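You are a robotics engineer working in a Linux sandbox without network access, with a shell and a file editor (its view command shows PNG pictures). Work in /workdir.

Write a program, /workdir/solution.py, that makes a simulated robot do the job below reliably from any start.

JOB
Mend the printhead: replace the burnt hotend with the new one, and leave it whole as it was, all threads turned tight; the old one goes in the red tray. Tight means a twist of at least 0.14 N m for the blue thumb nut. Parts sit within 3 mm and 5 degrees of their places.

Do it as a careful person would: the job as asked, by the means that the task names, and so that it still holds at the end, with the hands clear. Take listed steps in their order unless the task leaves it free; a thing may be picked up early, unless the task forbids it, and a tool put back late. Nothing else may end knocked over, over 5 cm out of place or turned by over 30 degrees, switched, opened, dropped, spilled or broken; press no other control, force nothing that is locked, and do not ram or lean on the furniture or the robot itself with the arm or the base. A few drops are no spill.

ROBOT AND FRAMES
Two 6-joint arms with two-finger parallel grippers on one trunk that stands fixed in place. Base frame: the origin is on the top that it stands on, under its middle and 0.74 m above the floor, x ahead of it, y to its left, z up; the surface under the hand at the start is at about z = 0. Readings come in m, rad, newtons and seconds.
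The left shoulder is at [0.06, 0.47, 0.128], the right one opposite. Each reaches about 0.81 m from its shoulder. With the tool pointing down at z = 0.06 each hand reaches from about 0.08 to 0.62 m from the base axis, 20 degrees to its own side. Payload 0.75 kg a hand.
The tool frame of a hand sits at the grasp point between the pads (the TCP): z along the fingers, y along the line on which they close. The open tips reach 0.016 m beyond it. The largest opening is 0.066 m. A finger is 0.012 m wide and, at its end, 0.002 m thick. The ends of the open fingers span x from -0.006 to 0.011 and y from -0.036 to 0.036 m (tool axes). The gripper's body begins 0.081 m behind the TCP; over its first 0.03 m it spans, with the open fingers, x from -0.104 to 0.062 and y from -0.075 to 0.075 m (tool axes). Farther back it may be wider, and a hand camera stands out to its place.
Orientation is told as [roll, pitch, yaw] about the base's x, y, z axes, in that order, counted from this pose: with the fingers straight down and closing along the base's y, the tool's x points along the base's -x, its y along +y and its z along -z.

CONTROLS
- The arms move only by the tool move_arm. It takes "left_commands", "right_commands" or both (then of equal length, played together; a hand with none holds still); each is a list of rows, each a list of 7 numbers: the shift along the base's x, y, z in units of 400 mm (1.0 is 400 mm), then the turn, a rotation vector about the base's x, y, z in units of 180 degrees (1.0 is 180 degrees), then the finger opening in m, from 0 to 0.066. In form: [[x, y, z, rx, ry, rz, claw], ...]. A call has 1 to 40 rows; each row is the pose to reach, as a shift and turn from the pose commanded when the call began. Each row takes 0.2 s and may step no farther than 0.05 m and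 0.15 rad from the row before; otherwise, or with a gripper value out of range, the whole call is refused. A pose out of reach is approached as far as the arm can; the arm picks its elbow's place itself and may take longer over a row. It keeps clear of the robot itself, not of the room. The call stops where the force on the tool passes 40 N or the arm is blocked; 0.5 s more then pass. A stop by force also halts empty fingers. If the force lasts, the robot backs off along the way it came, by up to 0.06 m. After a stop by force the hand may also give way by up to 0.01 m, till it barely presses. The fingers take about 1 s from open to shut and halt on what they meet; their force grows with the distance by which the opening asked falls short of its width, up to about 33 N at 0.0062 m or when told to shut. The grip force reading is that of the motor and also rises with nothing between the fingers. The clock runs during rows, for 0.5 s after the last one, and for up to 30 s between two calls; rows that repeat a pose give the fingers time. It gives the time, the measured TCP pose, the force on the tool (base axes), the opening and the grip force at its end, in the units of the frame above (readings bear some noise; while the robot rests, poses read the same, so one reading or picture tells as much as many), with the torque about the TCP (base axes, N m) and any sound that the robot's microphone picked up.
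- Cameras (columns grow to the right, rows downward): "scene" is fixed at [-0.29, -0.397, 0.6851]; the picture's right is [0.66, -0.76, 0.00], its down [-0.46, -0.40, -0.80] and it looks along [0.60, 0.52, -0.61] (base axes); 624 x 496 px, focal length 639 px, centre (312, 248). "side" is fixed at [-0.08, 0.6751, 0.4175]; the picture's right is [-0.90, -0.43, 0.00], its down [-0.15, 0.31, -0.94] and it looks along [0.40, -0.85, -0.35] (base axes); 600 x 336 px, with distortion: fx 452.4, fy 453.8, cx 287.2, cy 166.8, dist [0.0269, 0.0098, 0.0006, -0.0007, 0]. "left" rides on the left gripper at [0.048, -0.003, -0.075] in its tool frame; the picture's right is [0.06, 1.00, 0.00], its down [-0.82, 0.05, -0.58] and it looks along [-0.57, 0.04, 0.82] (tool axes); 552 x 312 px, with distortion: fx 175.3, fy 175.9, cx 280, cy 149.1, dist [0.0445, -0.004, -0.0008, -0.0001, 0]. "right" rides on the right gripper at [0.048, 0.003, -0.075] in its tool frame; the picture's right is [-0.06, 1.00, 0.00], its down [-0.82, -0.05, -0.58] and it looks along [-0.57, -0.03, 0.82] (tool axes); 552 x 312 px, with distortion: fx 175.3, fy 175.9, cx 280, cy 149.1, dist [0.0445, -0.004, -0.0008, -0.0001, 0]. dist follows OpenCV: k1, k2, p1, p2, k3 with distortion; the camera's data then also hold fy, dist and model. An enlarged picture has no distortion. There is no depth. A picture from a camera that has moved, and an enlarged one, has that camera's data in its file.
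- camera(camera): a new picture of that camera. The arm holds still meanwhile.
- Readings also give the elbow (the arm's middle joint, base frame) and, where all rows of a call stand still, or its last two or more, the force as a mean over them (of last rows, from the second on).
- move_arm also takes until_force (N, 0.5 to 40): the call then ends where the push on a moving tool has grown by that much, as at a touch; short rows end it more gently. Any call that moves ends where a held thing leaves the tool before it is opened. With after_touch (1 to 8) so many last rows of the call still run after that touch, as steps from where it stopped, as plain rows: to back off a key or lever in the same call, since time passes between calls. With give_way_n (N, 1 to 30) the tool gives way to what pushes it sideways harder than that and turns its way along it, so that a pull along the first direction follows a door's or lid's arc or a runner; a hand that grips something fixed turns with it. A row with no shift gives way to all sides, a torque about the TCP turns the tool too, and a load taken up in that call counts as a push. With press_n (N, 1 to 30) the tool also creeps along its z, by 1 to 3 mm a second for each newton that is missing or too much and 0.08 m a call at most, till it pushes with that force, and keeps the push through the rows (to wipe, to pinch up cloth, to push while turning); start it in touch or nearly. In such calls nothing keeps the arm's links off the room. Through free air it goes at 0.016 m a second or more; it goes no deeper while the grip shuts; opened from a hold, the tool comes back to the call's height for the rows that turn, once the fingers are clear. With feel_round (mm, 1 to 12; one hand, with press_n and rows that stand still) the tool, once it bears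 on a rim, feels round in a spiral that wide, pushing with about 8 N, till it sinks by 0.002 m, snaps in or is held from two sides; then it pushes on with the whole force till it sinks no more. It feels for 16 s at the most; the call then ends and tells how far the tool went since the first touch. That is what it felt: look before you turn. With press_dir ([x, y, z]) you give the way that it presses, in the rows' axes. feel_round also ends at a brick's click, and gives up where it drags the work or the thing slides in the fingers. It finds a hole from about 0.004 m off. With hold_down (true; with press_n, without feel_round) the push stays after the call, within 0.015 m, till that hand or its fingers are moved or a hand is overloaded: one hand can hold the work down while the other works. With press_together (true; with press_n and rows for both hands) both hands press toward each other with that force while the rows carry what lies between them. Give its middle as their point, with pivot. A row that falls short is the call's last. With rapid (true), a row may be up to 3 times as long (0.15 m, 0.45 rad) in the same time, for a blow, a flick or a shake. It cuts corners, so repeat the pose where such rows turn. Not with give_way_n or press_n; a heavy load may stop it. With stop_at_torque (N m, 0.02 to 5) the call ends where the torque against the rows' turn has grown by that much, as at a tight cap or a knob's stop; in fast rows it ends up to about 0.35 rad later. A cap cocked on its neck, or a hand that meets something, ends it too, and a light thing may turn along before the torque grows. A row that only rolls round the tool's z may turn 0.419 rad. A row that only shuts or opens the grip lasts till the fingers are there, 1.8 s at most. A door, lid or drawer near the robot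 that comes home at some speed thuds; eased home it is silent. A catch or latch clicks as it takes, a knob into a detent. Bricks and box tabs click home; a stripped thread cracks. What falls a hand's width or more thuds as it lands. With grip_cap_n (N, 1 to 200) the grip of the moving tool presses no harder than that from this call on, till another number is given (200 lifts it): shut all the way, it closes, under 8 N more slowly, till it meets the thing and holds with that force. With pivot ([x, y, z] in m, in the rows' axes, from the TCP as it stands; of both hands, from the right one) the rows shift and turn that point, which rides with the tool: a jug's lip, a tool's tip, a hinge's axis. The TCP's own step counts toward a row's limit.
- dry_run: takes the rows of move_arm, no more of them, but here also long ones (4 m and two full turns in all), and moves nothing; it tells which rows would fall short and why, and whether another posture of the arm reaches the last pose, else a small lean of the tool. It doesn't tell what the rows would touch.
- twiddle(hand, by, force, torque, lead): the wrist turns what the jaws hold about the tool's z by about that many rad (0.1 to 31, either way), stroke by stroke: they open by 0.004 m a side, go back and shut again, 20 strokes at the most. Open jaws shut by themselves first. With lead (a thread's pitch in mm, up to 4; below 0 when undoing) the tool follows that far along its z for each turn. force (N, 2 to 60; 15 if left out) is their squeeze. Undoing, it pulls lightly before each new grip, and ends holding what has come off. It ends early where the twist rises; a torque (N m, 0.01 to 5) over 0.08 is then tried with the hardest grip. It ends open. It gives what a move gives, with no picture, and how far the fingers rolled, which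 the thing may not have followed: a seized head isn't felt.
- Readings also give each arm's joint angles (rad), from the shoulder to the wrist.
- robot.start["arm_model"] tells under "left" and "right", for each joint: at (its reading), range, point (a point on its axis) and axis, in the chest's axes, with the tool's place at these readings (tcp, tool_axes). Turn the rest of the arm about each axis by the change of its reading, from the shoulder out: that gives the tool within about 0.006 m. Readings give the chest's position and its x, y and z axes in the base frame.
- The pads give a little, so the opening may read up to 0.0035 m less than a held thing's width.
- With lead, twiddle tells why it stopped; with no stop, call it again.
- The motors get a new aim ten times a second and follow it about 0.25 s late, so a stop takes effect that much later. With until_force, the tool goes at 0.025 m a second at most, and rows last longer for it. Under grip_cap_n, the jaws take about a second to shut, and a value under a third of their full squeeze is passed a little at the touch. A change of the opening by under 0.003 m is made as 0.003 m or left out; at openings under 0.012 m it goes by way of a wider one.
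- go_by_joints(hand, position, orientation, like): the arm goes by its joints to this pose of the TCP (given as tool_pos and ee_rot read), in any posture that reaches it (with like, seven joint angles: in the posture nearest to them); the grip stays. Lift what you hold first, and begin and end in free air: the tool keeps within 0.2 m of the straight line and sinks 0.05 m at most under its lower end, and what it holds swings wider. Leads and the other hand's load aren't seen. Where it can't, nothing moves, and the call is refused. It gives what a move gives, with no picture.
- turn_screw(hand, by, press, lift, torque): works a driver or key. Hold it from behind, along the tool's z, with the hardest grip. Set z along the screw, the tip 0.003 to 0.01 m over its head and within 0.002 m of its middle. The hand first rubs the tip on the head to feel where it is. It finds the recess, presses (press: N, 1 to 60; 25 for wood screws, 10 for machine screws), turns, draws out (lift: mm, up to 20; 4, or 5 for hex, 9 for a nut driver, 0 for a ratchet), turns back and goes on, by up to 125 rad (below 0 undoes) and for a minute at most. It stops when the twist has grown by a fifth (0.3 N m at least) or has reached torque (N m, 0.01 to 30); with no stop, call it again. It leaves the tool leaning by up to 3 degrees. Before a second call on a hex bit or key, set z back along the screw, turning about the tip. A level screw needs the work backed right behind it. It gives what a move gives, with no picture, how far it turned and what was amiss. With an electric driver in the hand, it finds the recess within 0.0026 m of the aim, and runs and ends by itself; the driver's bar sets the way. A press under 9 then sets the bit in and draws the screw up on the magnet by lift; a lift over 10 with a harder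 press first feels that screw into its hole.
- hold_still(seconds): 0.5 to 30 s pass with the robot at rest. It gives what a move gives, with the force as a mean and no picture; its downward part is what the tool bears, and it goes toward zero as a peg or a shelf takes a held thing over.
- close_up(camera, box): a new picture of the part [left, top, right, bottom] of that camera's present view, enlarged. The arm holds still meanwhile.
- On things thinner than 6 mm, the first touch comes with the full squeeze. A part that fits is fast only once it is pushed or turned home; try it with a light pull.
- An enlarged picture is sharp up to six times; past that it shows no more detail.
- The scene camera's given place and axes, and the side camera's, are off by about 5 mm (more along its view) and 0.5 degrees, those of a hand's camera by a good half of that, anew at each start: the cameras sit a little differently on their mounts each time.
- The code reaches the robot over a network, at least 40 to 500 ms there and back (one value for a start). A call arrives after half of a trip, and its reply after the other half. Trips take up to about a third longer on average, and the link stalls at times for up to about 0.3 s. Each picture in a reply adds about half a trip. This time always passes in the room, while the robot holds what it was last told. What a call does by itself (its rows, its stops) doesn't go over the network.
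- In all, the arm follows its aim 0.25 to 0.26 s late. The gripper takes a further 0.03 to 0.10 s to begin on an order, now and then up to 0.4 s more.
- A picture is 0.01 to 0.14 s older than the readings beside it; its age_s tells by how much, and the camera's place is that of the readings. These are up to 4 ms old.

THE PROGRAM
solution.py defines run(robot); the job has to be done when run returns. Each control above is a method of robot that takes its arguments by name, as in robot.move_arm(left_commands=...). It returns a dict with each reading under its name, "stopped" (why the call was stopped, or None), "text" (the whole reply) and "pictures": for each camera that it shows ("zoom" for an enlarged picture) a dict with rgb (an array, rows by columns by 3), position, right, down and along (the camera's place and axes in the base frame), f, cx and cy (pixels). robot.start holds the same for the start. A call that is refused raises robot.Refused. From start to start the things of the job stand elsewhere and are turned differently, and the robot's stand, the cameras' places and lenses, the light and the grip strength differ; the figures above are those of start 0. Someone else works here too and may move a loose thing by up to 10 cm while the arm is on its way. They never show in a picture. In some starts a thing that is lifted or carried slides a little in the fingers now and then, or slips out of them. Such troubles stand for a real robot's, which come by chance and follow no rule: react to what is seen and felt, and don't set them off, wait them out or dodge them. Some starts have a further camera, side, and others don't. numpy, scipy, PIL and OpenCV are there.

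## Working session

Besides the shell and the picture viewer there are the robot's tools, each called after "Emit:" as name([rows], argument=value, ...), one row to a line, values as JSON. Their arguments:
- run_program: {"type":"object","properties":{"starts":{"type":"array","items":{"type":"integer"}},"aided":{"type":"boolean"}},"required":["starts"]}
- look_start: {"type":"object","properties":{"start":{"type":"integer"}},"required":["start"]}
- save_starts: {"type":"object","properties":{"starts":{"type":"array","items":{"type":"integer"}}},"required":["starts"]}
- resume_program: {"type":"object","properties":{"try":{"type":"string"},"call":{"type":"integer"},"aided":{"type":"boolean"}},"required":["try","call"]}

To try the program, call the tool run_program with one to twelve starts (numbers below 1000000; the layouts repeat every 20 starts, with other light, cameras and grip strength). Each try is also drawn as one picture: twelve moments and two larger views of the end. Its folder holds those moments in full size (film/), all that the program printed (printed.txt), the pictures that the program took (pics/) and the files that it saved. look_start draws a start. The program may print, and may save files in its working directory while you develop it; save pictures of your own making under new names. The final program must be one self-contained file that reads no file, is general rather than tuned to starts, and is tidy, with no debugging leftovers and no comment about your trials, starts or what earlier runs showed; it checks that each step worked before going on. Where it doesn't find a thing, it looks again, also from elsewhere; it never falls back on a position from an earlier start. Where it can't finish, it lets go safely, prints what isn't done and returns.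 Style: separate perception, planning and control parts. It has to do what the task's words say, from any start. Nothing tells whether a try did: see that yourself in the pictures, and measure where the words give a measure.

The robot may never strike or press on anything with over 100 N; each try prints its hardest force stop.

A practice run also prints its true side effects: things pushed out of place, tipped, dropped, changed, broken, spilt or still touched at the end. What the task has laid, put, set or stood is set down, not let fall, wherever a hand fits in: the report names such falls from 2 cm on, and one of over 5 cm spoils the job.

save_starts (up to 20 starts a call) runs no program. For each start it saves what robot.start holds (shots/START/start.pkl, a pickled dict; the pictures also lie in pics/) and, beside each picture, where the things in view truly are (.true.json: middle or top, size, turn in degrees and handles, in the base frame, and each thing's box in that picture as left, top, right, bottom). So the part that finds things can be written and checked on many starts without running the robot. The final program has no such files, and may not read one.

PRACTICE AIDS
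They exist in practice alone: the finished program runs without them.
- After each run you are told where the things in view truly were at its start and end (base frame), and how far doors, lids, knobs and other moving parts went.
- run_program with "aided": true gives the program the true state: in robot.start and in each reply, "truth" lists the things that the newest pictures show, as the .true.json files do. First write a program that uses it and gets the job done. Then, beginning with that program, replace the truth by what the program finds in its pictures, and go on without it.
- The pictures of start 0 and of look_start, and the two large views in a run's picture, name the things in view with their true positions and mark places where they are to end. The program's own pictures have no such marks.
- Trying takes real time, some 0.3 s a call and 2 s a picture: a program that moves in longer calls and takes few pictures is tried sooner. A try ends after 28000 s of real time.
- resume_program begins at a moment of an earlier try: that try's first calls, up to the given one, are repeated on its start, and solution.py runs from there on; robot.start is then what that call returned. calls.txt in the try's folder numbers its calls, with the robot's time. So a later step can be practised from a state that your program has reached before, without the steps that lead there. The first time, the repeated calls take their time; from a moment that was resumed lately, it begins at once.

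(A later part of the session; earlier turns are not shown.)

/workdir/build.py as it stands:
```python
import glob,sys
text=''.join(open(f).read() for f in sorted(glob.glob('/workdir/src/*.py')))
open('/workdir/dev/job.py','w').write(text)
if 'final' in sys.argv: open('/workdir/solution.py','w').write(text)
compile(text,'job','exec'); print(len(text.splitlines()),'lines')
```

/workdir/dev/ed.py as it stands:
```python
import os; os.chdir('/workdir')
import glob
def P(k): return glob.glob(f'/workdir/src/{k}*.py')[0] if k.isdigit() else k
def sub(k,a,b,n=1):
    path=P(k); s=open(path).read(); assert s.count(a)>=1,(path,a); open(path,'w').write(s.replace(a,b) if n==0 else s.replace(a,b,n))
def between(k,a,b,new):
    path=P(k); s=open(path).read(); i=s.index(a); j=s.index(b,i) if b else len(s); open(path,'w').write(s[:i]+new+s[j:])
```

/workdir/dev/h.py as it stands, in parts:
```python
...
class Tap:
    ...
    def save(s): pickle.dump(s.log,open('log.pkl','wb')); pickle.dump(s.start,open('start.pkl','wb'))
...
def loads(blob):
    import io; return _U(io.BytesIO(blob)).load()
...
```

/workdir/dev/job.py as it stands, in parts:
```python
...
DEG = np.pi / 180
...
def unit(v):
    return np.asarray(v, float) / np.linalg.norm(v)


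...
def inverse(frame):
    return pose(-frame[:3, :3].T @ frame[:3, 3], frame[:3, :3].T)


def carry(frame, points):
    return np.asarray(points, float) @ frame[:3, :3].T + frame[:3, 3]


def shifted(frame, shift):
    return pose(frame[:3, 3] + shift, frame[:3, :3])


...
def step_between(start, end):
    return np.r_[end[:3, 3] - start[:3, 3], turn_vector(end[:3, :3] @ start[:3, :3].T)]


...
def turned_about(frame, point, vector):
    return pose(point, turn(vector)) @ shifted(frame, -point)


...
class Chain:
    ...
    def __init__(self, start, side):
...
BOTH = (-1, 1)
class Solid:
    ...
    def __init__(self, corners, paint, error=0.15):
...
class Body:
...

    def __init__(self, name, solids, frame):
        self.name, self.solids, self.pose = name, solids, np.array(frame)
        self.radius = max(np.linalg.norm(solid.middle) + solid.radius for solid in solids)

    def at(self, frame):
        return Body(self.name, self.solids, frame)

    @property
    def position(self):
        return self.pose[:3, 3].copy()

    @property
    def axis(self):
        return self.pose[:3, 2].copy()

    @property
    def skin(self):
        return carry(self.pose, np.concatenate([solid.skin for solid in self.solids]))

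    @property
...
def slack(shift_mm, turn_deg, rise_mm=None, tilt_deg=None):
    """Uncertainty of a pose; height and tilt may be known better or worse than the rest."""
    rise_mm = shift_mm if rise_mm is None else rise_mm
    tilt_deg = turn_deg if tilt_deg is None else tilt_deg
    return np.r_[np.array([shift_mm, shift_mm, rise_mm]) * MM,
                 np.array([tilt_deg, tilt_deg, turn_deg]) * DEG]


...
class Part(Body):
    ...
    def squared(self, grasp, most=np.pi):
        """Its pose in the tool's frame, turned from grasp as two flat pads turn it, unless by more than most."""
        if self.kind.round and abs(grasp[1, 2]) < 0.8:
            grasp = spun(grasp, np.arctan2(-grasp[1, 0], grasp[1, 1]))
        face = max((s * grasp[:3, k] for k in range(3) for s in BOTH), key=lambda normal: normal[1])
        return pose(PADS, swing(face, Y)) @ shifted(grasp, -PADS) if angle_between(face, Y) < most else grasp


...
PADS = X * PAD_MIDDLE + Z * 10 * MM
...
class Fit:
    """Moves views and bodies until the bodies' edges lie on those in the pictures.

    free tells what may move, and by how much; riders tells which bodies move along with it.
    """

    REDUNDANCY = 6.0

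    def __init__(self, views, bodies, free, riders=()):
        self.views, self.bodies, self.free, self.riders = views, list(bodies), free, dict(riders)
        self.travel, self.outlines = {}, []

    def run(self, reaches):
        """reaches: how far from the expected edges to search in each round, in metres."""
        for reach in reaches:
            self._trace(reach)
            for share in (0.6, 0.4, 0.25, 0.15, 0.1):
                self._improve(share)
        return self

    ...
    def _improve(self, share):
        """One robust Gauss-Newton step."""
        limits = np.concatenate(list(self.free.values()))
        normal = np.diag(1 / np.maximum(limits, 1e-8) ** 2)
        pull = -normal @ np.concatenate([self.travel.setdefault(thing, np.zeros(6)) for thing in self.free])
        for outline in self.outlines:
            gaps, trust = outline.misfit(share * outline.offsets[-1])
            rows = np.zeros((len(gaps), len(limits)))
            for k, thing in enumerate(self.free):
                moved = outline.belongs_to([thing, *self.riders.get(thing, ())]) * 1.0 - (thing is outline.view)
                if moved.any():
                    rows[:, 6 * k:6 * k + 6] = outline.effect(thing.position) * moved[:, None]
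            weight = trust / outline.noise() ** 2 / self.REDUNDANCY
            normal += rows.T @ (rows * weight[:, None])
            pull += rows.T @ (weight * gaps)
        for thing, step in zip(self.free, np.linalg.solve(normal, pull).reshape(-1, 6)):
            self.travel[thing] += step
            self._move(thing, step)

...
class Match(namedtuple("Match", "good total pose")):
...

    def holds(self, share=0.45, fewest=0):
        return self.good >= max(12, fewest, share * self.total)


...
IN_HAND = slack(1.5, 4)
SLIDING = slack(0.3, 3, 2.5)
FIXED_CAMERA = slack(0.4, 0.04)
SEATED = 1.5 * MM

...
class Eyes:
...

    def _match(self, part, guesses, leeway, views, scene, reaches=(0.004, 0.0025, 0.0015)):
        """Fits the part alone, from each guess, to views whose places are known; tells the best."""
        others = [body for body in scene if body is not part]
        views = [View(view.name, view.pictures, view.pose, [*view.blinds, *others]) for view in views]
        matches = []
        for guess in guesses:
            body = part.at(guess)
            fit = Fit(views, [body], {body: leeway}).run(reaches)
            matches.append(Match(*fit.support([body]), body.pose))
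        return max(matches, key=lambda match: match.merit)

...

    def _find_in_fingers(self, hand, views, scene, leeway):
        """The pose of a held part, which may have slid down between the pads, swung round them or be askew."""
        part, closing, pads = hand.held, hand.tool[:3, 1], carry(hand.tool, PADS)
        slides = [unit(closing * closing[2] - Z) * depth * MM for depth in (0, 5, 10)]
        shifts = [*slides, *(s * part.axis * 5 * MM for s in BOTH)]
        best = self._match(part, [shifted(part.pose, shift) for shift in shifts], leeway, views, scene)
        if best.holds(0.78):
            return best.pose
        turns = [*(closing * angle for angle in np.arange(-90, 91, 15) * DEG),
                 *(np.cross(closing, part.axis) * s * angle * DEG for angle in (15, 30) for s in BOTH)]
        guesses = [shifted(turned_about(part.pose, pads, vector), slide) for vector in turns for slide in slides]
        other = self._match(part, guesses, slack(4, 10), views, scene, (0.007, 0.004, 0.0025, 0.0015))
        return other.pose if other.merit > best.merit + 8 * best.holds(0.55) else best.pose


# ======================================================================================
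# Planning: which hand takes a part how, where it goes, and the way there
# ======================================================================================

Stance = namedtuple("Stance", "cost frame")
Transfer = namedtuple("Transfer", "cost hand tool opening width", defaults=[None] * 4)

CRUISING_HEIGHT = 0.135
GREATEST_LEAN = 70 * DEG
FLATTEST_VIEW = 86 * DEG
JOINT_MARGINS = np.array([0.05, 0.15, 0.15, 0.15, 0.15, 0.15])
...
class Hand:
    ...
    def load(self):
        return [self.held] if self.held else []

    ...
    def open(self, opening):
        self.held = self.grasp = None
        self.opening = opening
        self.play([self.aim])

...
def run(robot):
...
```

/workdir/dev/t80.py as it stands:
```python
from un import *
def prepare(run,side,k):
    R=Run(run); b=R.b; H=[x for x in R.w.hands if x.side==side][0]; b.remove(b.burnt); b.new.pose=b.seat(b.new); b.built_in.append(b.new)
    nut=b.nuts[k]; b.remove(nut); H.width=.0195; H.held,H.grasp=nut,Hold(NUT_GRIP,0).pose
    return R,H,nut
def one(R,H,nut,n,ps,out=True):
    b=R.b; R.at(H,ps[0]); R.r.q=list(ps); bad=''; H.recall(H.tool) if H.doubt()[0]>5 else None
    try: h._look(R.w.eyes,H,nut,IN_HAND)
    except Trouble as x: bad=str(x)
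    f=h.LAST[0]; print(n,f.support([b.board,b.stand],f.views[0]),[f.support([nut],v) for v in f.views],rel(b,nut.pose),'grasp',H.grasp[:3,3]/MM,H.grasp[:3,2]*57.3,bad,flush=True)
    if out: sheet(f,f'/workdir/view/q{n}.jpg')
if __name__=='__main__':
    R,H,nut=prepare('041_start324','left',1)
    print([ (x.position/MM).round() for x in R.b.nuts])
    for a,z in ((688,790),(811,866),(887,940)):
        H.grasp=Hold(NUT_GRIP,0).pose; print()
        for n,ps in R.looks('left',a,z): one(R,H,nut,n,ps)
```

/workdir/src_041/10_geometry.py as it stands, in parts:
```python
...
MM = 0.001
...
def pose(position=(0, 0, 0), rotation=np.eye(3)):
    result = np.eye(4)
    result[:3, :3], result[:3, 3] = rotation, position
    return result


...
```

View /tmp/q.png

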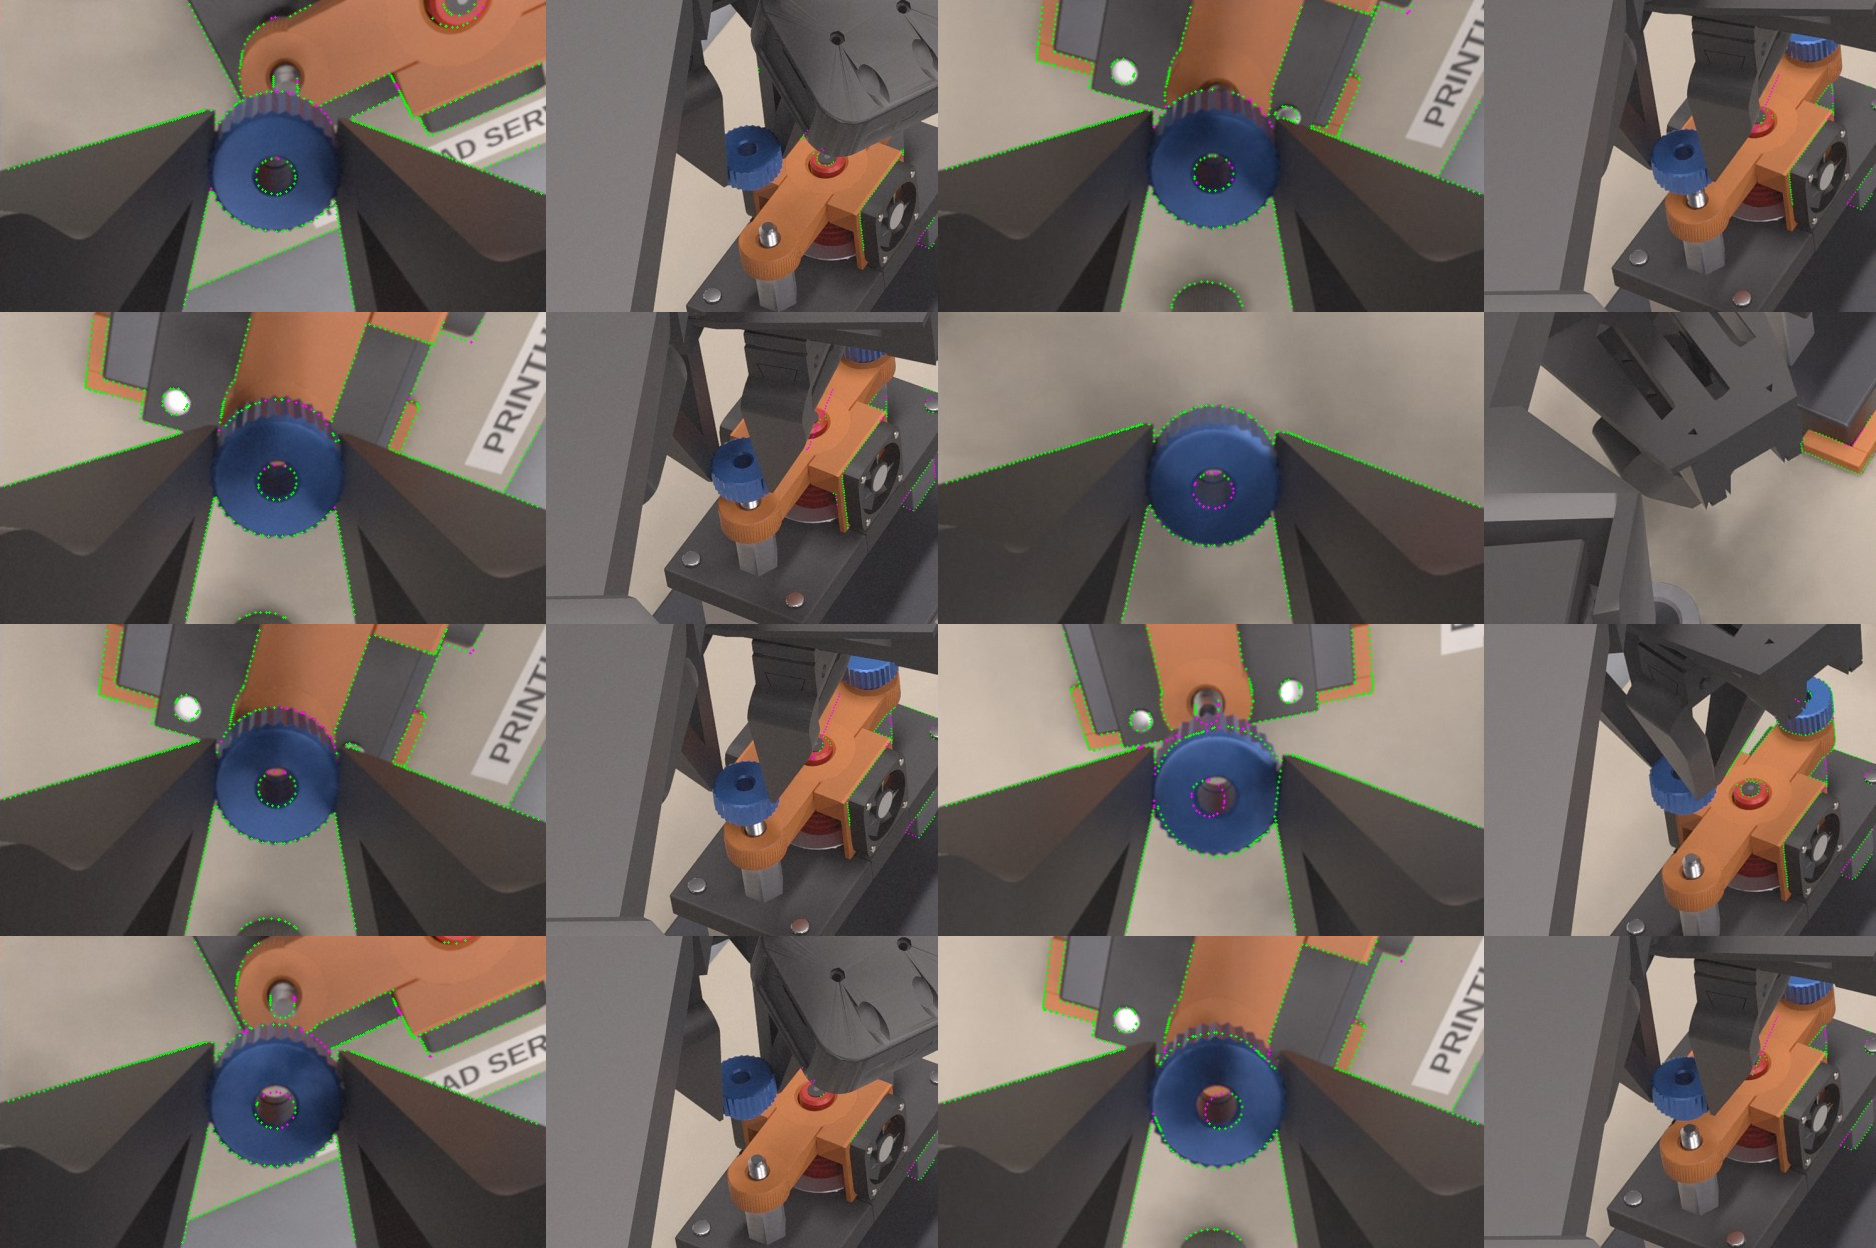

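```bash
cd /workdir/dev; export OMP_NUM_THREADS=1 OPENBLAS_NUM_THREADS=1; cat > t81.py <<'E'
import h; from h import *
import glob
from multiprocessing import Pool
def one(path):
    try:
        blob,pics,truth=pickle.load(open(path,'rb')); h.CUR=None
        b,hands,cam,hand,part,leeway=h.loads(zlib.decompress(blob))
    except Exception as e: return None
    if part is None or part is not hand.held: return None
    g=hand.grasp; ask=np.degrees(np.arcsin(min(1,abs(g[1,2])))) if part.name!='fan cover' else np.degrees(np.arccos(np.abs(g[1,:3]).max()))
    T=[t for t in truth or [] if part.name.split()[-1] in t['name'] and part.name.split()[0] in t['name']]
    T=min(T,key=lambda t:np.linalg.norm(np.array(t['centre'])-part.position)) if T else None
    return path,part.name,ask,hand.width,np.degrees(np.arccos(np.clip(part.pose[2,2],-1,1))),T and T['tilt'],g[:3,3]/MM,np.degrees(np.arctan2(g[0,2],-g[2,2]))
if __name__=='__main__':
    paths=sorted(p for r in ('031','032','034','035','036','038','040') for p in glob.glob(f'/workdir/runs/{r}_*/looks/*.pkl')); print(len(paths))
    with Pool(2) as Q: R=[r for r in Q.map(one,paths,50) if r]
    pickle.dump(R,open('/tmp/held.pkl','wb')); print(len(R))
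    for r in R:
        if 7<r[2]<80: print(r[0].split('runs/')[1],r[1],'askew %.0f w %.1f tilt %.0f true %s'%(r[2],r[3]/MM,r[4],r[5]),r[6])
E
timeout 500 python3 t81.py; grep -n "def slack" -A8 ../src/10_geometry.py; grep -n "def within" -A6 ../src/10_geometry.py
```

```text
6159
2618
035_start121/looks/0651.pkl thumb nut askew 17 w 19.8 tilt 163 true 88 [6.5 0.9 0.8]
035_start121/looks/0663.pkl thumb nut askew 17 w 19.8 tilt 164 true 88 [5.8 0.9 0.4]
035_start121/looks/0675.pkl thumb nut askew 17 w 19.6 tilt 164 true 94 [7.7 2.3 2.4]
035_start121/looks/0680.pkl thumb nut askew 17 w 19.6 tilt 164 true 95 [7.7 2.3 2.4]
035_start121/looks/0684.pkl thumb nut askew 17 w 19.6 tilt 164 true 109 [7.1 1.6 0.9]
035_start133/looks/0662.pkl thumb nut askew 30 w 20.3 tilt 90 true 89 [ 0.9 -1.1 12.9]
035_start133/looks/0667.pkl thumb nut askew 30 w 20.3 tilt 90 true 90 [ 0.9 -1.  12.8]
035_start133/looks/0671.pkl thumb nut askew 31 w 20.3 tilt 90 true 90 [ 0.9 -1.  12.8]
035_start139/looks/0348.pkl new hotend askew 22 w 16.8 tilt 90 true 90 [-17.1  -6.8  17.8]
035_start139/looks/0353.pkl new hotend askew 22 w 16.8 tilt 90 true 90 [-17.2  -6.7  17.9]
035_start139/looks/0357.pkl new hotend askew 22 w 16.8 tilt 90 true 90 [-17.   -6.8  17.7]
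036_start121/looks/0670.pkl thumb nut askew 17 w 19.8 tilt 0 true 162 [ 3.4 -0.1 13.8]
036_start121/looks/0675.pkl thumb nut askew 13 w 19.8 tilt 0 true 165 [ 3.5 -0.2 13.9]
036_start121/looks/0679.pkl thumb nut askew 10 w 19.8 tilt 0 true 168 [ 3.4 -0.2 13.9]
036_start124/looks/0620.pkl thumb nut askew 22 w 21.2 tilt 93 true 157 [ 2.9  0.7 12.8]
036_start124/looks/0624.pkl thumb nut askew 22 w 21.2 tilt 160 true 158 [ 0.9  0.7 11.1]
036_start124/looks/0636.pkl thumb nut askew 23 w 21.2 tilt 161 true 158 [ 0.9  0.8 11. ]
036_start124/looks/0648.pkl thumb nut askew 23 w 21.2 tilt 161 true 159 [ 0.9  0.8 11.1]
036_start124/looks/0660.pkl thumb nut askew 23 w 21.2 tilt 162 true 160 [ 0.9  0.8 11.1]
036_start124/looks/0672.pkl thumb nut askew 23 w 21.2 tilt 163 true 161 [ 0.9  0.8 11. ]
036_start124/looks/0677.pkl thumb nut askew 22 w 21.2 tilt 163 true 160 [ 0.8  0.8 11.3]
036_start124/looks/0681.pkl thumb nut askew 22 w 21.2 tilt 163 true 161 [ 0.7  0.8 11.2]/workdir/dev/t81.py:10: RuntimeWarning: invalid value encountered in arccos
  g=hand.grasp; ask=np.degrees(np.arcsin(min(1,abs(g[1,2])))) if part.name!='fan cover' else np.degrees(np.arccos(np.abs(g[1,:3]).max()))
/workdir/dev/t81.py:10: RuntimeWarning: invalid value encountered in arccos
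  g=hand.grasp; ask=np.degrees(np.arcsin(min(1,abs(g[1,2])))) if part.name!='fan cover' else np.degrees(np.arccos(np.abs(g[1,:3]).max()))
```

```bash
cd /workdir/view; python3 - <<'E'
from PIL import Image
import numpy as np
ims=[np.array(Image.open(f'q{n}.jpg'))[:,552:] for n in (782,862,853,887)]
Image.fromarray(np.vstack([np.hstack(ims[i:i+2]) for i in range(0,4,2)])).save('/tmp/q.png')
E
grep -n -A9 "^def slack" ../src/*.py; grep -n -A4 "^def within" ../src/*.py; sed -n 1,60p ../src/20_solids.py
```

```text
../src/20_solids.py:139:def slack(shift_mm, turn_deg, rise_mm=None, tilt_deg=None):
../src/20_solids.py-140-    """Uncertainty of a pose; height and tilt may be known better or worse than the rest."""
../src/20_solids.py-141-    rise_mm = shift_mm if rise_mm is None else rise_mm
../src/20_solids.py-142-    tilt_deg = turn_deg if tilt_deg is None else tilt_deg
../src/20_solids.py-143-    return np.r_[np.array([shift_mm, shift_mm, rise_mm]) * MM,
../src/20_solids.py-144-                 np.array([tilt_deg, tilt_deg, turn_deg]) * DEG]
../src/20_solids.py-145-
../src/20_solids.py-146-
../src/20_solids.py-147-def within(frame, other, tolerance):
../src/20_solids.py-148-    return np.all(np.abs(step_between(frame, other)) < tolerance)
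../src/20_solids.py:147:def within(frame, other, tolerance):
../src/20_solids.py-148-    return np.all(np.abs(step_between(frame, other)) < tolerance)
../src/20_solids.py-149-
../src/20_solids.py-150-
../src/20_solids.py-151-def hidden(points, eye, bodies):


# ======================================================================================
# Shapes: every thing is a few convex solids, each of one paint
# ======================================================================================

PAINTS = {
    "nothing": (128, 128, 128), "robot": (32, 31, 31), "table": (115, 120, 130),
    "board": (160, 148, 125), "grey": (100, 100, 105), "black": (40, 40, 42),
    "steel": (135, 135, 138), "burnt": (60, 43, 34), "orange": (185, 95, 42),
    "blue": (35, 70, 150), "red": (160, 40, 38), "tray": (165, 66, 62), "bore": (14, 20, 40),
    "soot": (42, 39, 39),
}
PAINT = {name: index for index, name in enumerate(PAINTS)}
ROUGH = np.inf
FAR = 0.03
BOTH = (-1, 1)


class Solid:
    """The convex hull of some corners, true to the real thing within error (both in mm)."""

    def __init__(self, corners, paint, error=0.15):
        self.corners = np.array(corners, float) * MM
        self.paint, self.error = PAINT[paint], error * MM
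        hull = ConvexHull(self.corners)
        self.planes = hull.equations[np.unique(hull.equations.round(7), axis=0, return_index=True)[1]]
        self.middle = (self.corners.min(axis=0) + self.corners.max(axis=0)) / 2
        self.radius = np.linalg.norm(self.corners - self.middle, axis=1).max()
        face, corner = np.nonzero(hull.neighbors > np.arange(len(hull.neighbors))[:, None])
        normals = hull.equations[np.c_[face, hull.neighbors[face, corner]], :3]
        ends = np.c_[hull.simplices[face, (corner + 1) % 3], hull.simplices[face, (corner + 2) % 3]]
        flatness = (normals[:, 0] * normals[:, 1]).sum(axis=1)
        self.edges, self.edge_normals = ends[flatness < 0.99999], normals[flatness < 0.99999]

    def skin(self):
        """Points along the edges, the closer together the smaller the solid is."""
        spacing = max(2 * MM, self.radius / 10)
        points = np.concatenate([np.linspace(a, b, int(np.linalg.norm(b - a) / spacing) + 2)
                                 for a, b in self.corners[self.edges]])
        return points[np.unique((points / spacing).round(), axis=0, return_index=True)[1]]

    def entry(self, origin, rays):
        """How far each unit ray goes before it enters the solid (inf where it misses)."""
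        result = np.full(len(rays), np.inf)
        offset = self.middle - origin
        near = np.flatnonzero(offset @ offset - (rays @ offset) ** 2 < self.radius ** 2)
        slope = rays[near] @ self.planes[:, :3].T
        reach = -(self.planes[:, :3] @ origin + self.planes[:, 3]) / (slope + 1e-15)
        enter = np.where(slope < 0, reach, -np.inf).max(axis=1)
        leave = np.where(slope < 0, np.inf, reach).min(axis=1)
        hit = (enter < leave) & (enter > 0)
        result[near[hit]] = enter[hit]
        return result

    def distance(self, points):
        """A lower bound on how near the points come, below zero inside and FAR at most."""
        near = points[((points - self.middle) ** 2).sum(axis=1) < (self.radius + FAR) ** 2]
        return (near @ self.planes[:, :3].T + self.planes[:, 3]).max(axis=1).min(initial=FAR)
```

View /tmp/q.png

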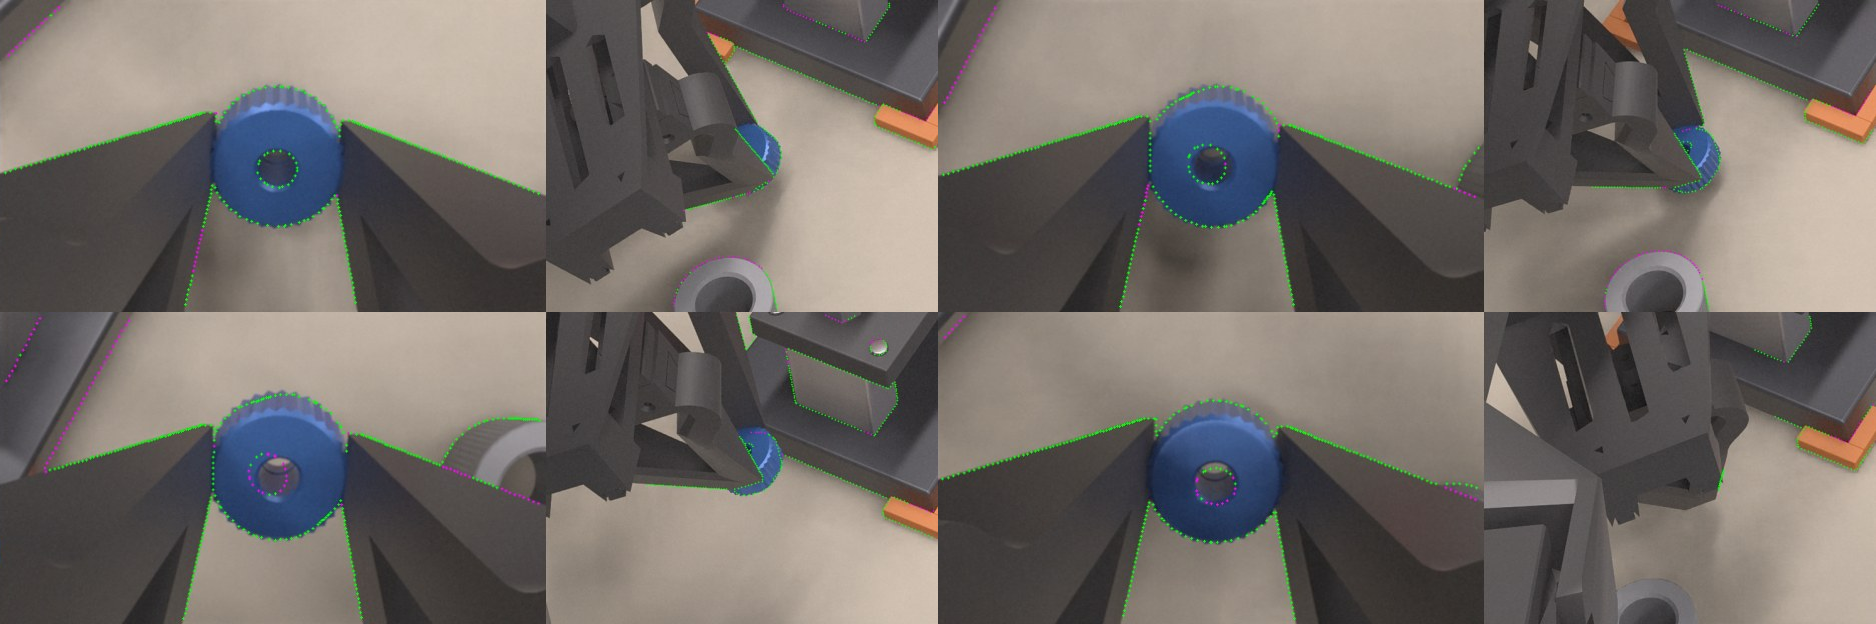

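```bash
cd /workdir/dev; export OMP_NUM_THREADS=1 OPENBLAS_NUM_THREADS=1; cp job.py job_041.py; python3 - <<'E'
from ed import *
sub('40','''    free tells what may move, and by how much; riders tells which bodies move along with it.
''','''    free tells what may move, and by how much along the axes; riders tells which bodies move along with it.
''')
sub('40','''    def __init__(self, views, bodies, free, riders=()):
        self.views, self.bodies, self.free, self.riders = views, list(bodies), free, dict(riders)
        self.travel, self.outlines = {}, []''','''    def __init__(self, views, bodies, free, riders=(), axes=(X, Y, Z)):
        self.views, self.bodies, self.free, self.riders = views, list(bodies), free, dict(riders)
        self.axes, self.travel, self.outlines = np.array(axes), {}, []''')
sub('40','''        normal = np.diag(1 / np.maximum(limits, 1e-8) ** 2)
''','''        axes = np.kron(np.eye(2 * len(self.free)), self.axes)
        normal = axes.T @ np.diag(1 / np.maximum(limits, 1e-8) ** 2) @ axes
''')
sub('40','''    def holds(self, share=0.45, fewest=0):''','''    @property
    def share(self):
        return self.good / max(self.total, 12)

    def holds(self, share=0.45, fewest=0):''')
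sub('50','''SLIDING = slack(0.3, 3, 2.5)
''','''SLIDING = slack(0.3, 3, 2.5)
BETWEEN_PADS = np.r_[np.array([4, 0.3, 4]) * MM, np.array([0.5, 10, 0.5]) * DEG]  # along the tool's axes
''')
sub('50','''scene, reaches=(0.004, 0.0025, 0.0015)):''','''scene, reaches=(0.004, 0.0025, 0.0015), axes=(X, Y, Z)):''')
sub('50','''fit = Fit(views, [body], {body: leeway}).run(reaches)''','''fit = Fit(views, [body], {body: leeway}, axes=axes).run(reaches)''')
between('50','    def _find_in_fingers(',None,'''    def _find_in_fingers(self, hand, views, scene, leeway):
        """The pose of a held part, which may have slid down between the pads, swung round them or be askew.

        Askew, it would bare more of its outline; so such a pose has to fit far better to be believed.
        """
        def search(turns, leeway):
            guesses = [shifted(turned_about(square, pads, vector), slide) for vector in turns for slide in slides]
            return self._match(part, guesses, leeway, views, scene, (0.007, 0.004, 0.0025, 0.0015), tool[:3, :3].T)

        part = hand.held
        tool = part.pose @ inverse(hand.grasp)
        square, closing, pads = tool @ part.squared(hand.grasp), tool[:3, 1], carry(tool, PADS)
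        slides = [unit(closing * closing[2] - Z) * depth * MM for depth in (0, 5, 10)]
        shifts = [*slides, *(s * part.axis * 5 * MM for s in BOTH)]
        best = self._match(part, [shifted(square, shift) for shift in shifts], leeway, views, scene)
        if best.holds(0.78):
            return best.pose
        swung = search([closing * angle for angle in np.arange(-90, 91, 15) * DEG], BETWEEN_PADS)
        best = swung if swung.merit > best.merit + 8 * best.holds(0.55) else best
        if best.holds(0.78):
            return best.pose
        sideways = [np.cross(closing, part.axis) * s * angle * DEG for angle in (15, 30) for s in BOTH]
        askew = search([step_between(square, part.pose)[3:], *sideways], slack(4, 10))
        return askew.pose if askew.merit > best.merit and askew.share > best.share + 0.15 else best.pose
''')
E
cd ..; python3 build.py; cd dev; python3 t80.py
```

```text
2110 lines
[array([285., -59., 108.]), array([284.,  17., 108.])]

688 (45, 46) [(77, 93), (0, 0)] [ 64.9 184.6  23.5] z[ 0.8 -0.8 57.3] grasp [ 2.6  0.  12.8] [ -0.2   0.  -57.3] 
692 (190, 206) [(82, 92), (0, 0)] [  1.4  40.  131.4] z[-1.   0.2 57.3] grasp [ 2.5  0.  12.8] [ -0.4   0.  -57.3] 
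697 (282, 301) [(78, 90), (0, 0)] [  0.4  39.6 110.4] z[-0.8 -0.3 57.3] grasp [ 2.5  0.1 13.7] [ -0.1  -0.  -57.3] 
701 (250, 271) [(77, 92), (0, 0)] [ -0.3  38.5 102.2] z[ 0.2 -0.4 57.3] grasp [ 2.5  0.1 16. ] [  0.7  -0.  -57.3] 
707 (252, 271) [(72, 95), (0, 0)] [  1.2  38.8 106.8] z[-0.6 -0.5 57.3] grasp [ 2.4  0.1 16.1] [  1.2  -0.  -57.3] 
711 (328, 349) [(70, 97), (0, 0)] [  1.   41.1 132.4] z[-0.  -0.8 57.3] grasp [ 2.3  0.1 16.2] [  1.2  -0.  -57.3] 
723 (151, 224) [(87, 97), (24, 24)] [ -4.9 109.   70.3] z[16.1 18.4 51.8] grasp [ 3.1  0.2 15. ] [  2.3  -0.  -57.3] 
727 (271, 339) [(88, 95), (21, 21)] [ -5.8 109.5 130.6] z[17.5 18.1 51.5] grasp [ 3.3  0.1 14.6] [  1.8  -0.  -57.3] 
740 (213, 230) [(76, 91), (0, 0)] [ -1.3  39.  133.2] z[ 1.6 -1.1 57.3] grasp [ 3.2  0.  14.6] [  1.5  -0.  -57.3] 
745 (289, 309) [(48, 93), (0, 0)] [ -1.6  44.  105.9] z[  9.1 -43.3  36.4] grasp [-0.9 -0.  18.6] [ 43.8  -0.  -37. ] 
749 (342, 359) [(69, 91), (0, 0)] [ -2.3  46.6 125.4] z[  5.5 -26.7  50.4] grasp [-2.1  0.3 21.1] [ 26.3  -0.  -50.9] 
761 (185, 237) [(76, 95), (29, 35)] [ -3.7 105.9  70.4] z[ 3.2  3.6 57.1] grasp [ 1.3  0.  16.2] [ 25.3  -0.  -51.4] 
765 (281, 352) [(78, 90), (28, 33)] [ -5.4 106.8 128.5] z[ 3.8  3.7 57.1] grasp [ 1.3  0.  16.2] [ 25.   -0.  -51.6] 
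777 (148, 204) [(75, 92), (28, 30)] [ -5.9 108.6  60.4] z[ 0.9  1.2 57.3] grasp [ 1.6  0.  16. ] [ 24.2  -0.  -51.9] 
782 (144, 166) [(83, 91), (30, 30)] [ -4.3 107.8  11.9] z[ 0.6  0.8 57.3] grasp [ 1.5  0.  16.1] [ 23.4  -0.  -52.3] 
786 (139, 162) [(88, 89), (30, 30)] [ -4.8 107.5   8.1] z[ 1.7  1.9 57.2] grasp [ 1.3  0.  16.3] [ 21.8  -0.  -53. ] 

811 (130, 144) [(73, 92), (0, 0)] [ -9.9 107.7  23.4] z[ 2.1  0.3 57.3] grasp [ 2.6  0.  12.3] [  0.2   0.  -57.3] 
816 (205, 222) [(76, 90), (0, 0)] [ -2.   40.1 130. ] z[-0.  -0.7 57.3] grasp [ 2.4  0.  14.9] [  0.2   0.  -57.3] 
821 (256, 277) [(73, 94), (0, 0)] [  1.   37.8 106.1] z[-0.9 -0.5 57.3] grasp [ 2.3  0.  18.8] [  0.4   0.  -57.3] 
825 (327, 348) [(79, 100), (0, 0)] [  0.4  39.6 126. ] z[-0.6 -0.7 57.3] grasp [ 2.2  0.  19.1] [  0.3   0.  -57.3] 
837 (250, 267) [(68, 91), (0, 0)] [ -0.5  42.8 127.3] z[ -7. -27.  50.] grasp [-3.3  0.2 25.3] [ 28.4  -0.  -49.8] 
841 (246, 266) [(85, 112), (0, 0)] [ -0.4  43.  127. ] z[ -7.2 -27.6  49.7] grasp [-3.6  0.2 25.8] [ 29.   -0.  -49.4] 
853 (188, 248) [(79, 98), (38, 42)] [ -7.2 108.   63.2] z[-6.5 -3.5 56.8] grasp [ 0.8  0.  19.6] [ 25.8  -0.  -51.1] 
858 (155, 212) [(88, 94), (39, 43)] [ -6.5 106.7  12.6] z[-3.5 -1.6 57.2] grasp [ 0.8  0.  19.7] [ 23.9  -0.  -52.1] 
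862 (142, 196) [(90, 94), (39, 40)] [ -6.3 107.    8. ] z[-1.9 -0.9 57.3] grasp [ 0.8  0.1 19.7] [ 22.1  -0.  -52.9] 

887 (131, 178) [(81, 94), (0, 0)] [-12.4 107.2  22. ] z[ 5.3  1.9 57. ] grasp [ 2.6  0.1 12. ] [  0.7  -0.  -57.3] 
892 (212, 237) [(70, 93), (0, 0)] [ -1.6  40.4 132.5] z[-0.3 -0.6 57.3] grasp [ 2.4  0.  12.4] [  0.8   0.  -57.3] 
897 (249, 268) [(80, 96), (0, 0)] [ -0.7  39.6 108.1] z[-2.6  3.4 57.1] grasp [-0.7  0.3 17.1] [ -2.8  -0.  -57.2] 
901 (310, 344) [(81, 99), (0, 0)] [ -1.2  41.3 126.3] z[-2.3  3.4 57.2] grasp [-1.   0.3 17.4] [ -3.2   0.  -57.2] 
913 (331, 353) [(83, 98), (0, 0)] [ -1.3  43.9 131.4] z[-2.1  3.5 57.2] grasp [-1.   0.3 17.5] [ -3.5  -0.  -57.2] 
925 (330, 353) [(80, 99), (0, 0)] [ -1.3  44.1 131.5] z[-2.2  3.9 57.1] grasp [-1.2  0.3 17.7] [ -3.8  -0.  -57.2] 
937 (331, 351) [(81, 100), (0, 0)] [ -1.3  44.3 132.5] z[-2.3  4.4 57.1] grasp [-1.   0.3 17.5] [ -4.3  -0.  -57.1] 
```

```bash
cd /workdir; cat > dev/t82.py <<'E'
import re,glob,numpy as np
rows=[]
for f in sorted(glob.glob('/workdir/runs/0[234]*/log.txt')):
    run=f.split('/')[-2]
    if int(run[:3])<29: continue
    for l in open(f):
        m=re.search(r'^\s*(\d+).*thumb nut \[(.*)\] at \[(.*?)\] z\[(.*?)\] T\[(.*?)\] y(-?\d+) t(\d+) tool \[(.*?)\] w([\d.]+)',l)
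        if m and 17<float(m[9])<22:
            z=np.array(m[4].split(),float); bt=np.degrees(np.arctan2(np.hypot(*z[:2]),z[2]))
            rows.append((run,int(m[1]),m[2],np.array(m[3].split(),float),bt,np.array(m[5].split(),float),int(m[7]),np.array(m[8].split(),float)))
print(len(rows))
last=None
for r in rows:
    if (3<r[6]<60 or 6<r[4]<60) and r[0][:3] not in('035','036'):
        print(r[0],r[1],r[2].replace(' ',''),'z %.0f believed %.0f true %d'%(r[3][2],r[4],r[6]),r[7])
print('stress')
for r in rows:
    if (abs(r[6]-r[4])>7) and r[0][:3] in('035','036'):
        print(r[0],r[1],r[2].replace(' ',''),'z %.0f believed %.0f true %d'%(r[3][2],r[4],r[6]),r[7])
E
python3 dev/t82.py | cut -c1-110 | head -120
```

```text
1631
030_start3 203 (89,89),(36,36) z 12 believed 1 true 4 [ 2.9  0.  14.1]
030_start3 485 (90,92),(14,14) z 104 believed 0 true 4 [ 2.3  0.  12.2]
030_start3 493 (90,94),(15,15) z 107 believed 1 true 4 [ 2.3  0.  12.2]
030_start3 633 (74,89),(20,20) z 112 believed 6 true 3 [ 2.7  0.1 13. ]
030_start8 419 (79,94),(33,33) z 104 believed 4 true 4 [ 2.3  0.4 15.6]
030_start9 622 (94,97),(25,26) z 105 believed 1 true 4 [ 2.1  0.  12.8]
030_start9 628 (89,95),(24,26) z 108 believed 1 true 4 [ 2.1  0.  12.7]
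030_start9 639 (89,94),(23,27) z 107 believed 1 true 4 [ 2.1 -0.  12.8]
030_start9 651 (86,93),(30,31) z 103 believed 0 true 5 [ 2.1  0.1 12.9]
030_start9 655 (86,93),(29,32) z 104 believed 1 true 5 [ 2.3  0.1 12.4]
031_start16 564 (90,92),(22,22) z 107 believed 0 true 4 [ 3.8 -0.1 12. ]
031_start18 694 (71,101),(35,55) z 11 believed 5 true 59 [ 1.7  0.3 17.3]
031_start18 698 (62,91),(42,56) z 9 believed 2 true 54 [ 1.9  0.1 16.7]
031_start5 79 (87,89),(14,14) z 103 believed 0 true 4 [ 1.3  0.  13. ]
031_start5 83 (90,92),(14,14) z 105 believed 0 true 4 [ 1.2  0.  13.2]
031_start5 87 (91,92),(11,11) z 125 believed 1 true 4 [ 1.1  0.1 13.3]
032_start101 197 (80,82),(25,25) z 107 believed 0 true 4 [ 2.2  0.1 15.4]
032_start103 519 (81,94),(17,17) z 105 believed 5 true 4 [ 1.8  0.  13.4]
032_start113 615 (93,95),(0,0) z 104 believed 0 true 4 [ 2.   0.  13.4]
032_start114 769 (92,92),(29,29) z 7 believed 4 true 5 [ 5.2  0.1 12.6]
034_start100 643 (88,93),(44,45) z 21 believed 2 true 4 [ 2.9  0.  11.4]
034_start100 680 (81,89),(6,6) z 104 believed 0 true 4 [ 3.8  0.  10.6]
034_start100 684 (78,86),(5,6) z 104 believed 0 true 4 [ 3.9 -0.  10.4]
034_start100 688 (76,86),(4,6) z 105 believed 0 true 4 [ 4.   0.  10.1]
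034_start100 692 (75,87),(0,2) z 109 believed 1 true 4 [ 3.9  0.  10.3]
034_start100 697 (76,88),(3,5) z 107 believed 0 true 4 [ 3.8  0.  10.5]
034_start100 701 (79,88),(6,7) z 104 believed 1 true 4 [ 3.7  0.  10.8]
034_start102 201 (92,93),(44,45) z 10 believed 1 true 5 [ 1.6  0.1 13.7]
034_start104 98 (85,92),(45,48) z 60 believed 1 true 4 [ 2.1 -0.1 15.3]
034_start104 513 (81,91),(10,10) z 106 believed 5 true 4 [ 2.4 -0.1 13.3]
034_start107 121 (91,95),(37,39) z 6 believed 0 true 4 [ 2.9  0.1 15.8]
034_start107 228 (90,95),(37,40) z 6 believed 1 true 4 [ 2.4  0.1 14.3]
034_start107 657 (79,90),(40,43) z 110 believed 6 true 4 [ 2.6  0.1 14.8]
034_start110 607 (86,92),(38,38) z 105 believed 6 true 5 [ 2.2  0.1 15.4]
034_start112 718 (88,95),(25,25) z 106 believed 0 true 4 [ 2.5 -0.1 19.1]
034_start116 513 (86,90),(14,14) z 105 believed 3 true 7 [ 3.5  0.  14.4]
034_start116 517 (88,90),(12,12) z 105 believed 1 true 6 [ 3.5  0.1 14.5]
034_start116 528 (87,92),(11,11) z 106 believed 1 true 6 [ 3.4  0.1 14.8]
034_start116 537 (85,92),(11,11) z 107 believed 1 true 5 [ 3.3  0.1 14.9]
038_start303 98 (93,97),(37,37) z 14 believed 1 true 4 [ 3.   0.1 15.1]
038_start303 198 (81,96),(22,26) z 130 believed 9 true 0 [ 3.6  0.1 12.5]
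038_start303 203 (94,96),(44,45) z 60 believed 7 true 9 [ 2.8 -0.  13.9]
038_start303 566 (76,88),(30,30) z 113 believed 9 true 7 [ 2.  -0.  13.8]
038_start304 703 (91,92),(13,13) z 104 believed 0 true 4 [ 2.4 -0.  11.9]
038_start304 707 (89,91),(13,13) z 104 believed 1 true 4 [ 2.3 -0.  12. ]
038_start304 711 (91,91),(13,13) z 104 believed 1 true 4 [ 2.2 -0.  12.2]
038_start304 715 (93,94),(13,13) z 104 believed 1 true 4 [ 2.2 -0.  12.3]
038_start304 724 (88,90),(12,12) z 106 believed 0 true 4 [ 2.2 -0.  12.2]
stress
035_start121 647 (38,59),(0,0) z 4 believed 164 true 89 [6.5 0.9 0.8]
035_start121 651 (14,21),(0,0) z 134 believed 163 true 88 [5.8 0.9 0.4]
035_start121 663 (15,21),(0,0) z 134 believed 164 true 88 [7.7 2.3 2.4]
035_start121 675 (11,99),(0,0) z 63 believed 164 true 94 [7.7 2.3 2.4]
035_start121 680 (44,57),(0,0) z 22 believed 165 true 95 [7.1 1.6 0.9]
035_start121 684 (50,67),(0,0) z 4 believed 179 true 109 [ 6.9 -0.3  3.8]
036_start121 585 (69,84),(23,39) z 27 believed 27 true 165 [ 4.2 -0.  11.7]
036_start121 590 (74,95),(32,56) z 57 believed 8 true 168 [ 3.1  0.1 13.4]
036_start121 595 (78,97),(38,49) z 13 believed 3 true 177 [ 2.7 -0.  13.9]
036_start121 599 (61,96),(37,57) z 129 believed 8 true 177 [ 3.3  0.2 14.3]
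036_start121 611 (73,96),(29,55) z 60 believed 9 true 168 [ 3.1  0.1 13.3]
036_start121 616 (82,98),(42,53) z 12 believed 3 true 177 [ 2.7  0.  14. ]
036_start121 620 (70,94),(31,55) z 132 believed 3 true 177 [ 3.1  0.1 13.4]
036_start121 632 (75,96),(41,54) z 59 believed 1 true 179 [ 2.5  0.1 14.3]
036_start121 637 (77,98),(37,49) z 14 believed 0 true 178 [ 2.5  0.  14.3]
036_start121 641 (74,99),(35,48) z 3 believed 1 true 178 [ 2.2  0.1 14.8]
036_start121 666 (84,107),(32,45) z 21 believed 19 true 179 [ 3.4 -0.1 13.8]
036_start121 670 (77,103),(38,48) z 58 believed 3 true 162 [ 3.5 -0.2 13.9]
036_start121 675 (88,100),(22,35) z 13 believed 3 true 165 [ 3.4 -0.2 13.9]
036_start121 679 (90,99),(23,37) z 5 believed 11 true 168 [ 3.3  0.4 14. ]
036_start124 616 (97,116),(5,10) z 14 believed 97 true 159 [ 2.9  0.7 12.8]
036_start124 706 (100,108),(35,37) z 24 believed 170 true 180 [ 1.3 -0.1 12.6]
036_start124 710 (101,108),(50,51) z 42 believed 177 true 170 [ 1.1 -0.1 12.6]
036_start124 746 (95,108),(32,41) z 4 believed 1 true 179 [ 0.7 -0.1 15. ]
036_start124 750 (104,108),(43,52) z 59 believed 2 true 179 [ 0.6 -0.  15. ]
036_start124 755 (103,110),(34,43) z 14 believed 1 true 179 [ 0.6 -0.  15. ]
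036_start124 759 (104,110),(39,46) z 3 believed 0 true 180 [ 0.6 -0.  14.9]
036_start124 786 (78,93),(23,25) z 20 believed 2 true 179 [ 2.7 -0.1 14.4]
036_start124 790 (76,94),(37,47) z 131 believed 1 true 179 [ 2.8  0.  14.3]
036_start124 795 (70,93),(18,20) z 112 believed 1 true 179 [ 3.2 -0.2 13.8]
036_start124 799 (77,96),(18,18) z 106 believed 1 true 178 [ 3.3 -0.2 13.6]
036_start124 808 (73,93),(20,21) z 105 believed 1 true 177 [ 3.4 -0.1 13.5]
036_start124 812 (78,95),(20,21) z 107 believed 2 true 178 [ 3.4 -0.2 13.6]
036_start124 824 (72,93),(19,20) z 100 believed 1 true 176 [ 3.2 -0.1 13.9]
036_start124 828 (72,92),(20,20) z 97 believed 2 true 177 [ 3.   0.  14.3]
036_start124 832 (80,93),(27,30) z 97 believed 8 true 177 [ 3.2 -0.  14.1]
036_start138 945 (63,94),(31,32) z 128 believed 7 true 0 [ 3.2  0.1 15.9]
```

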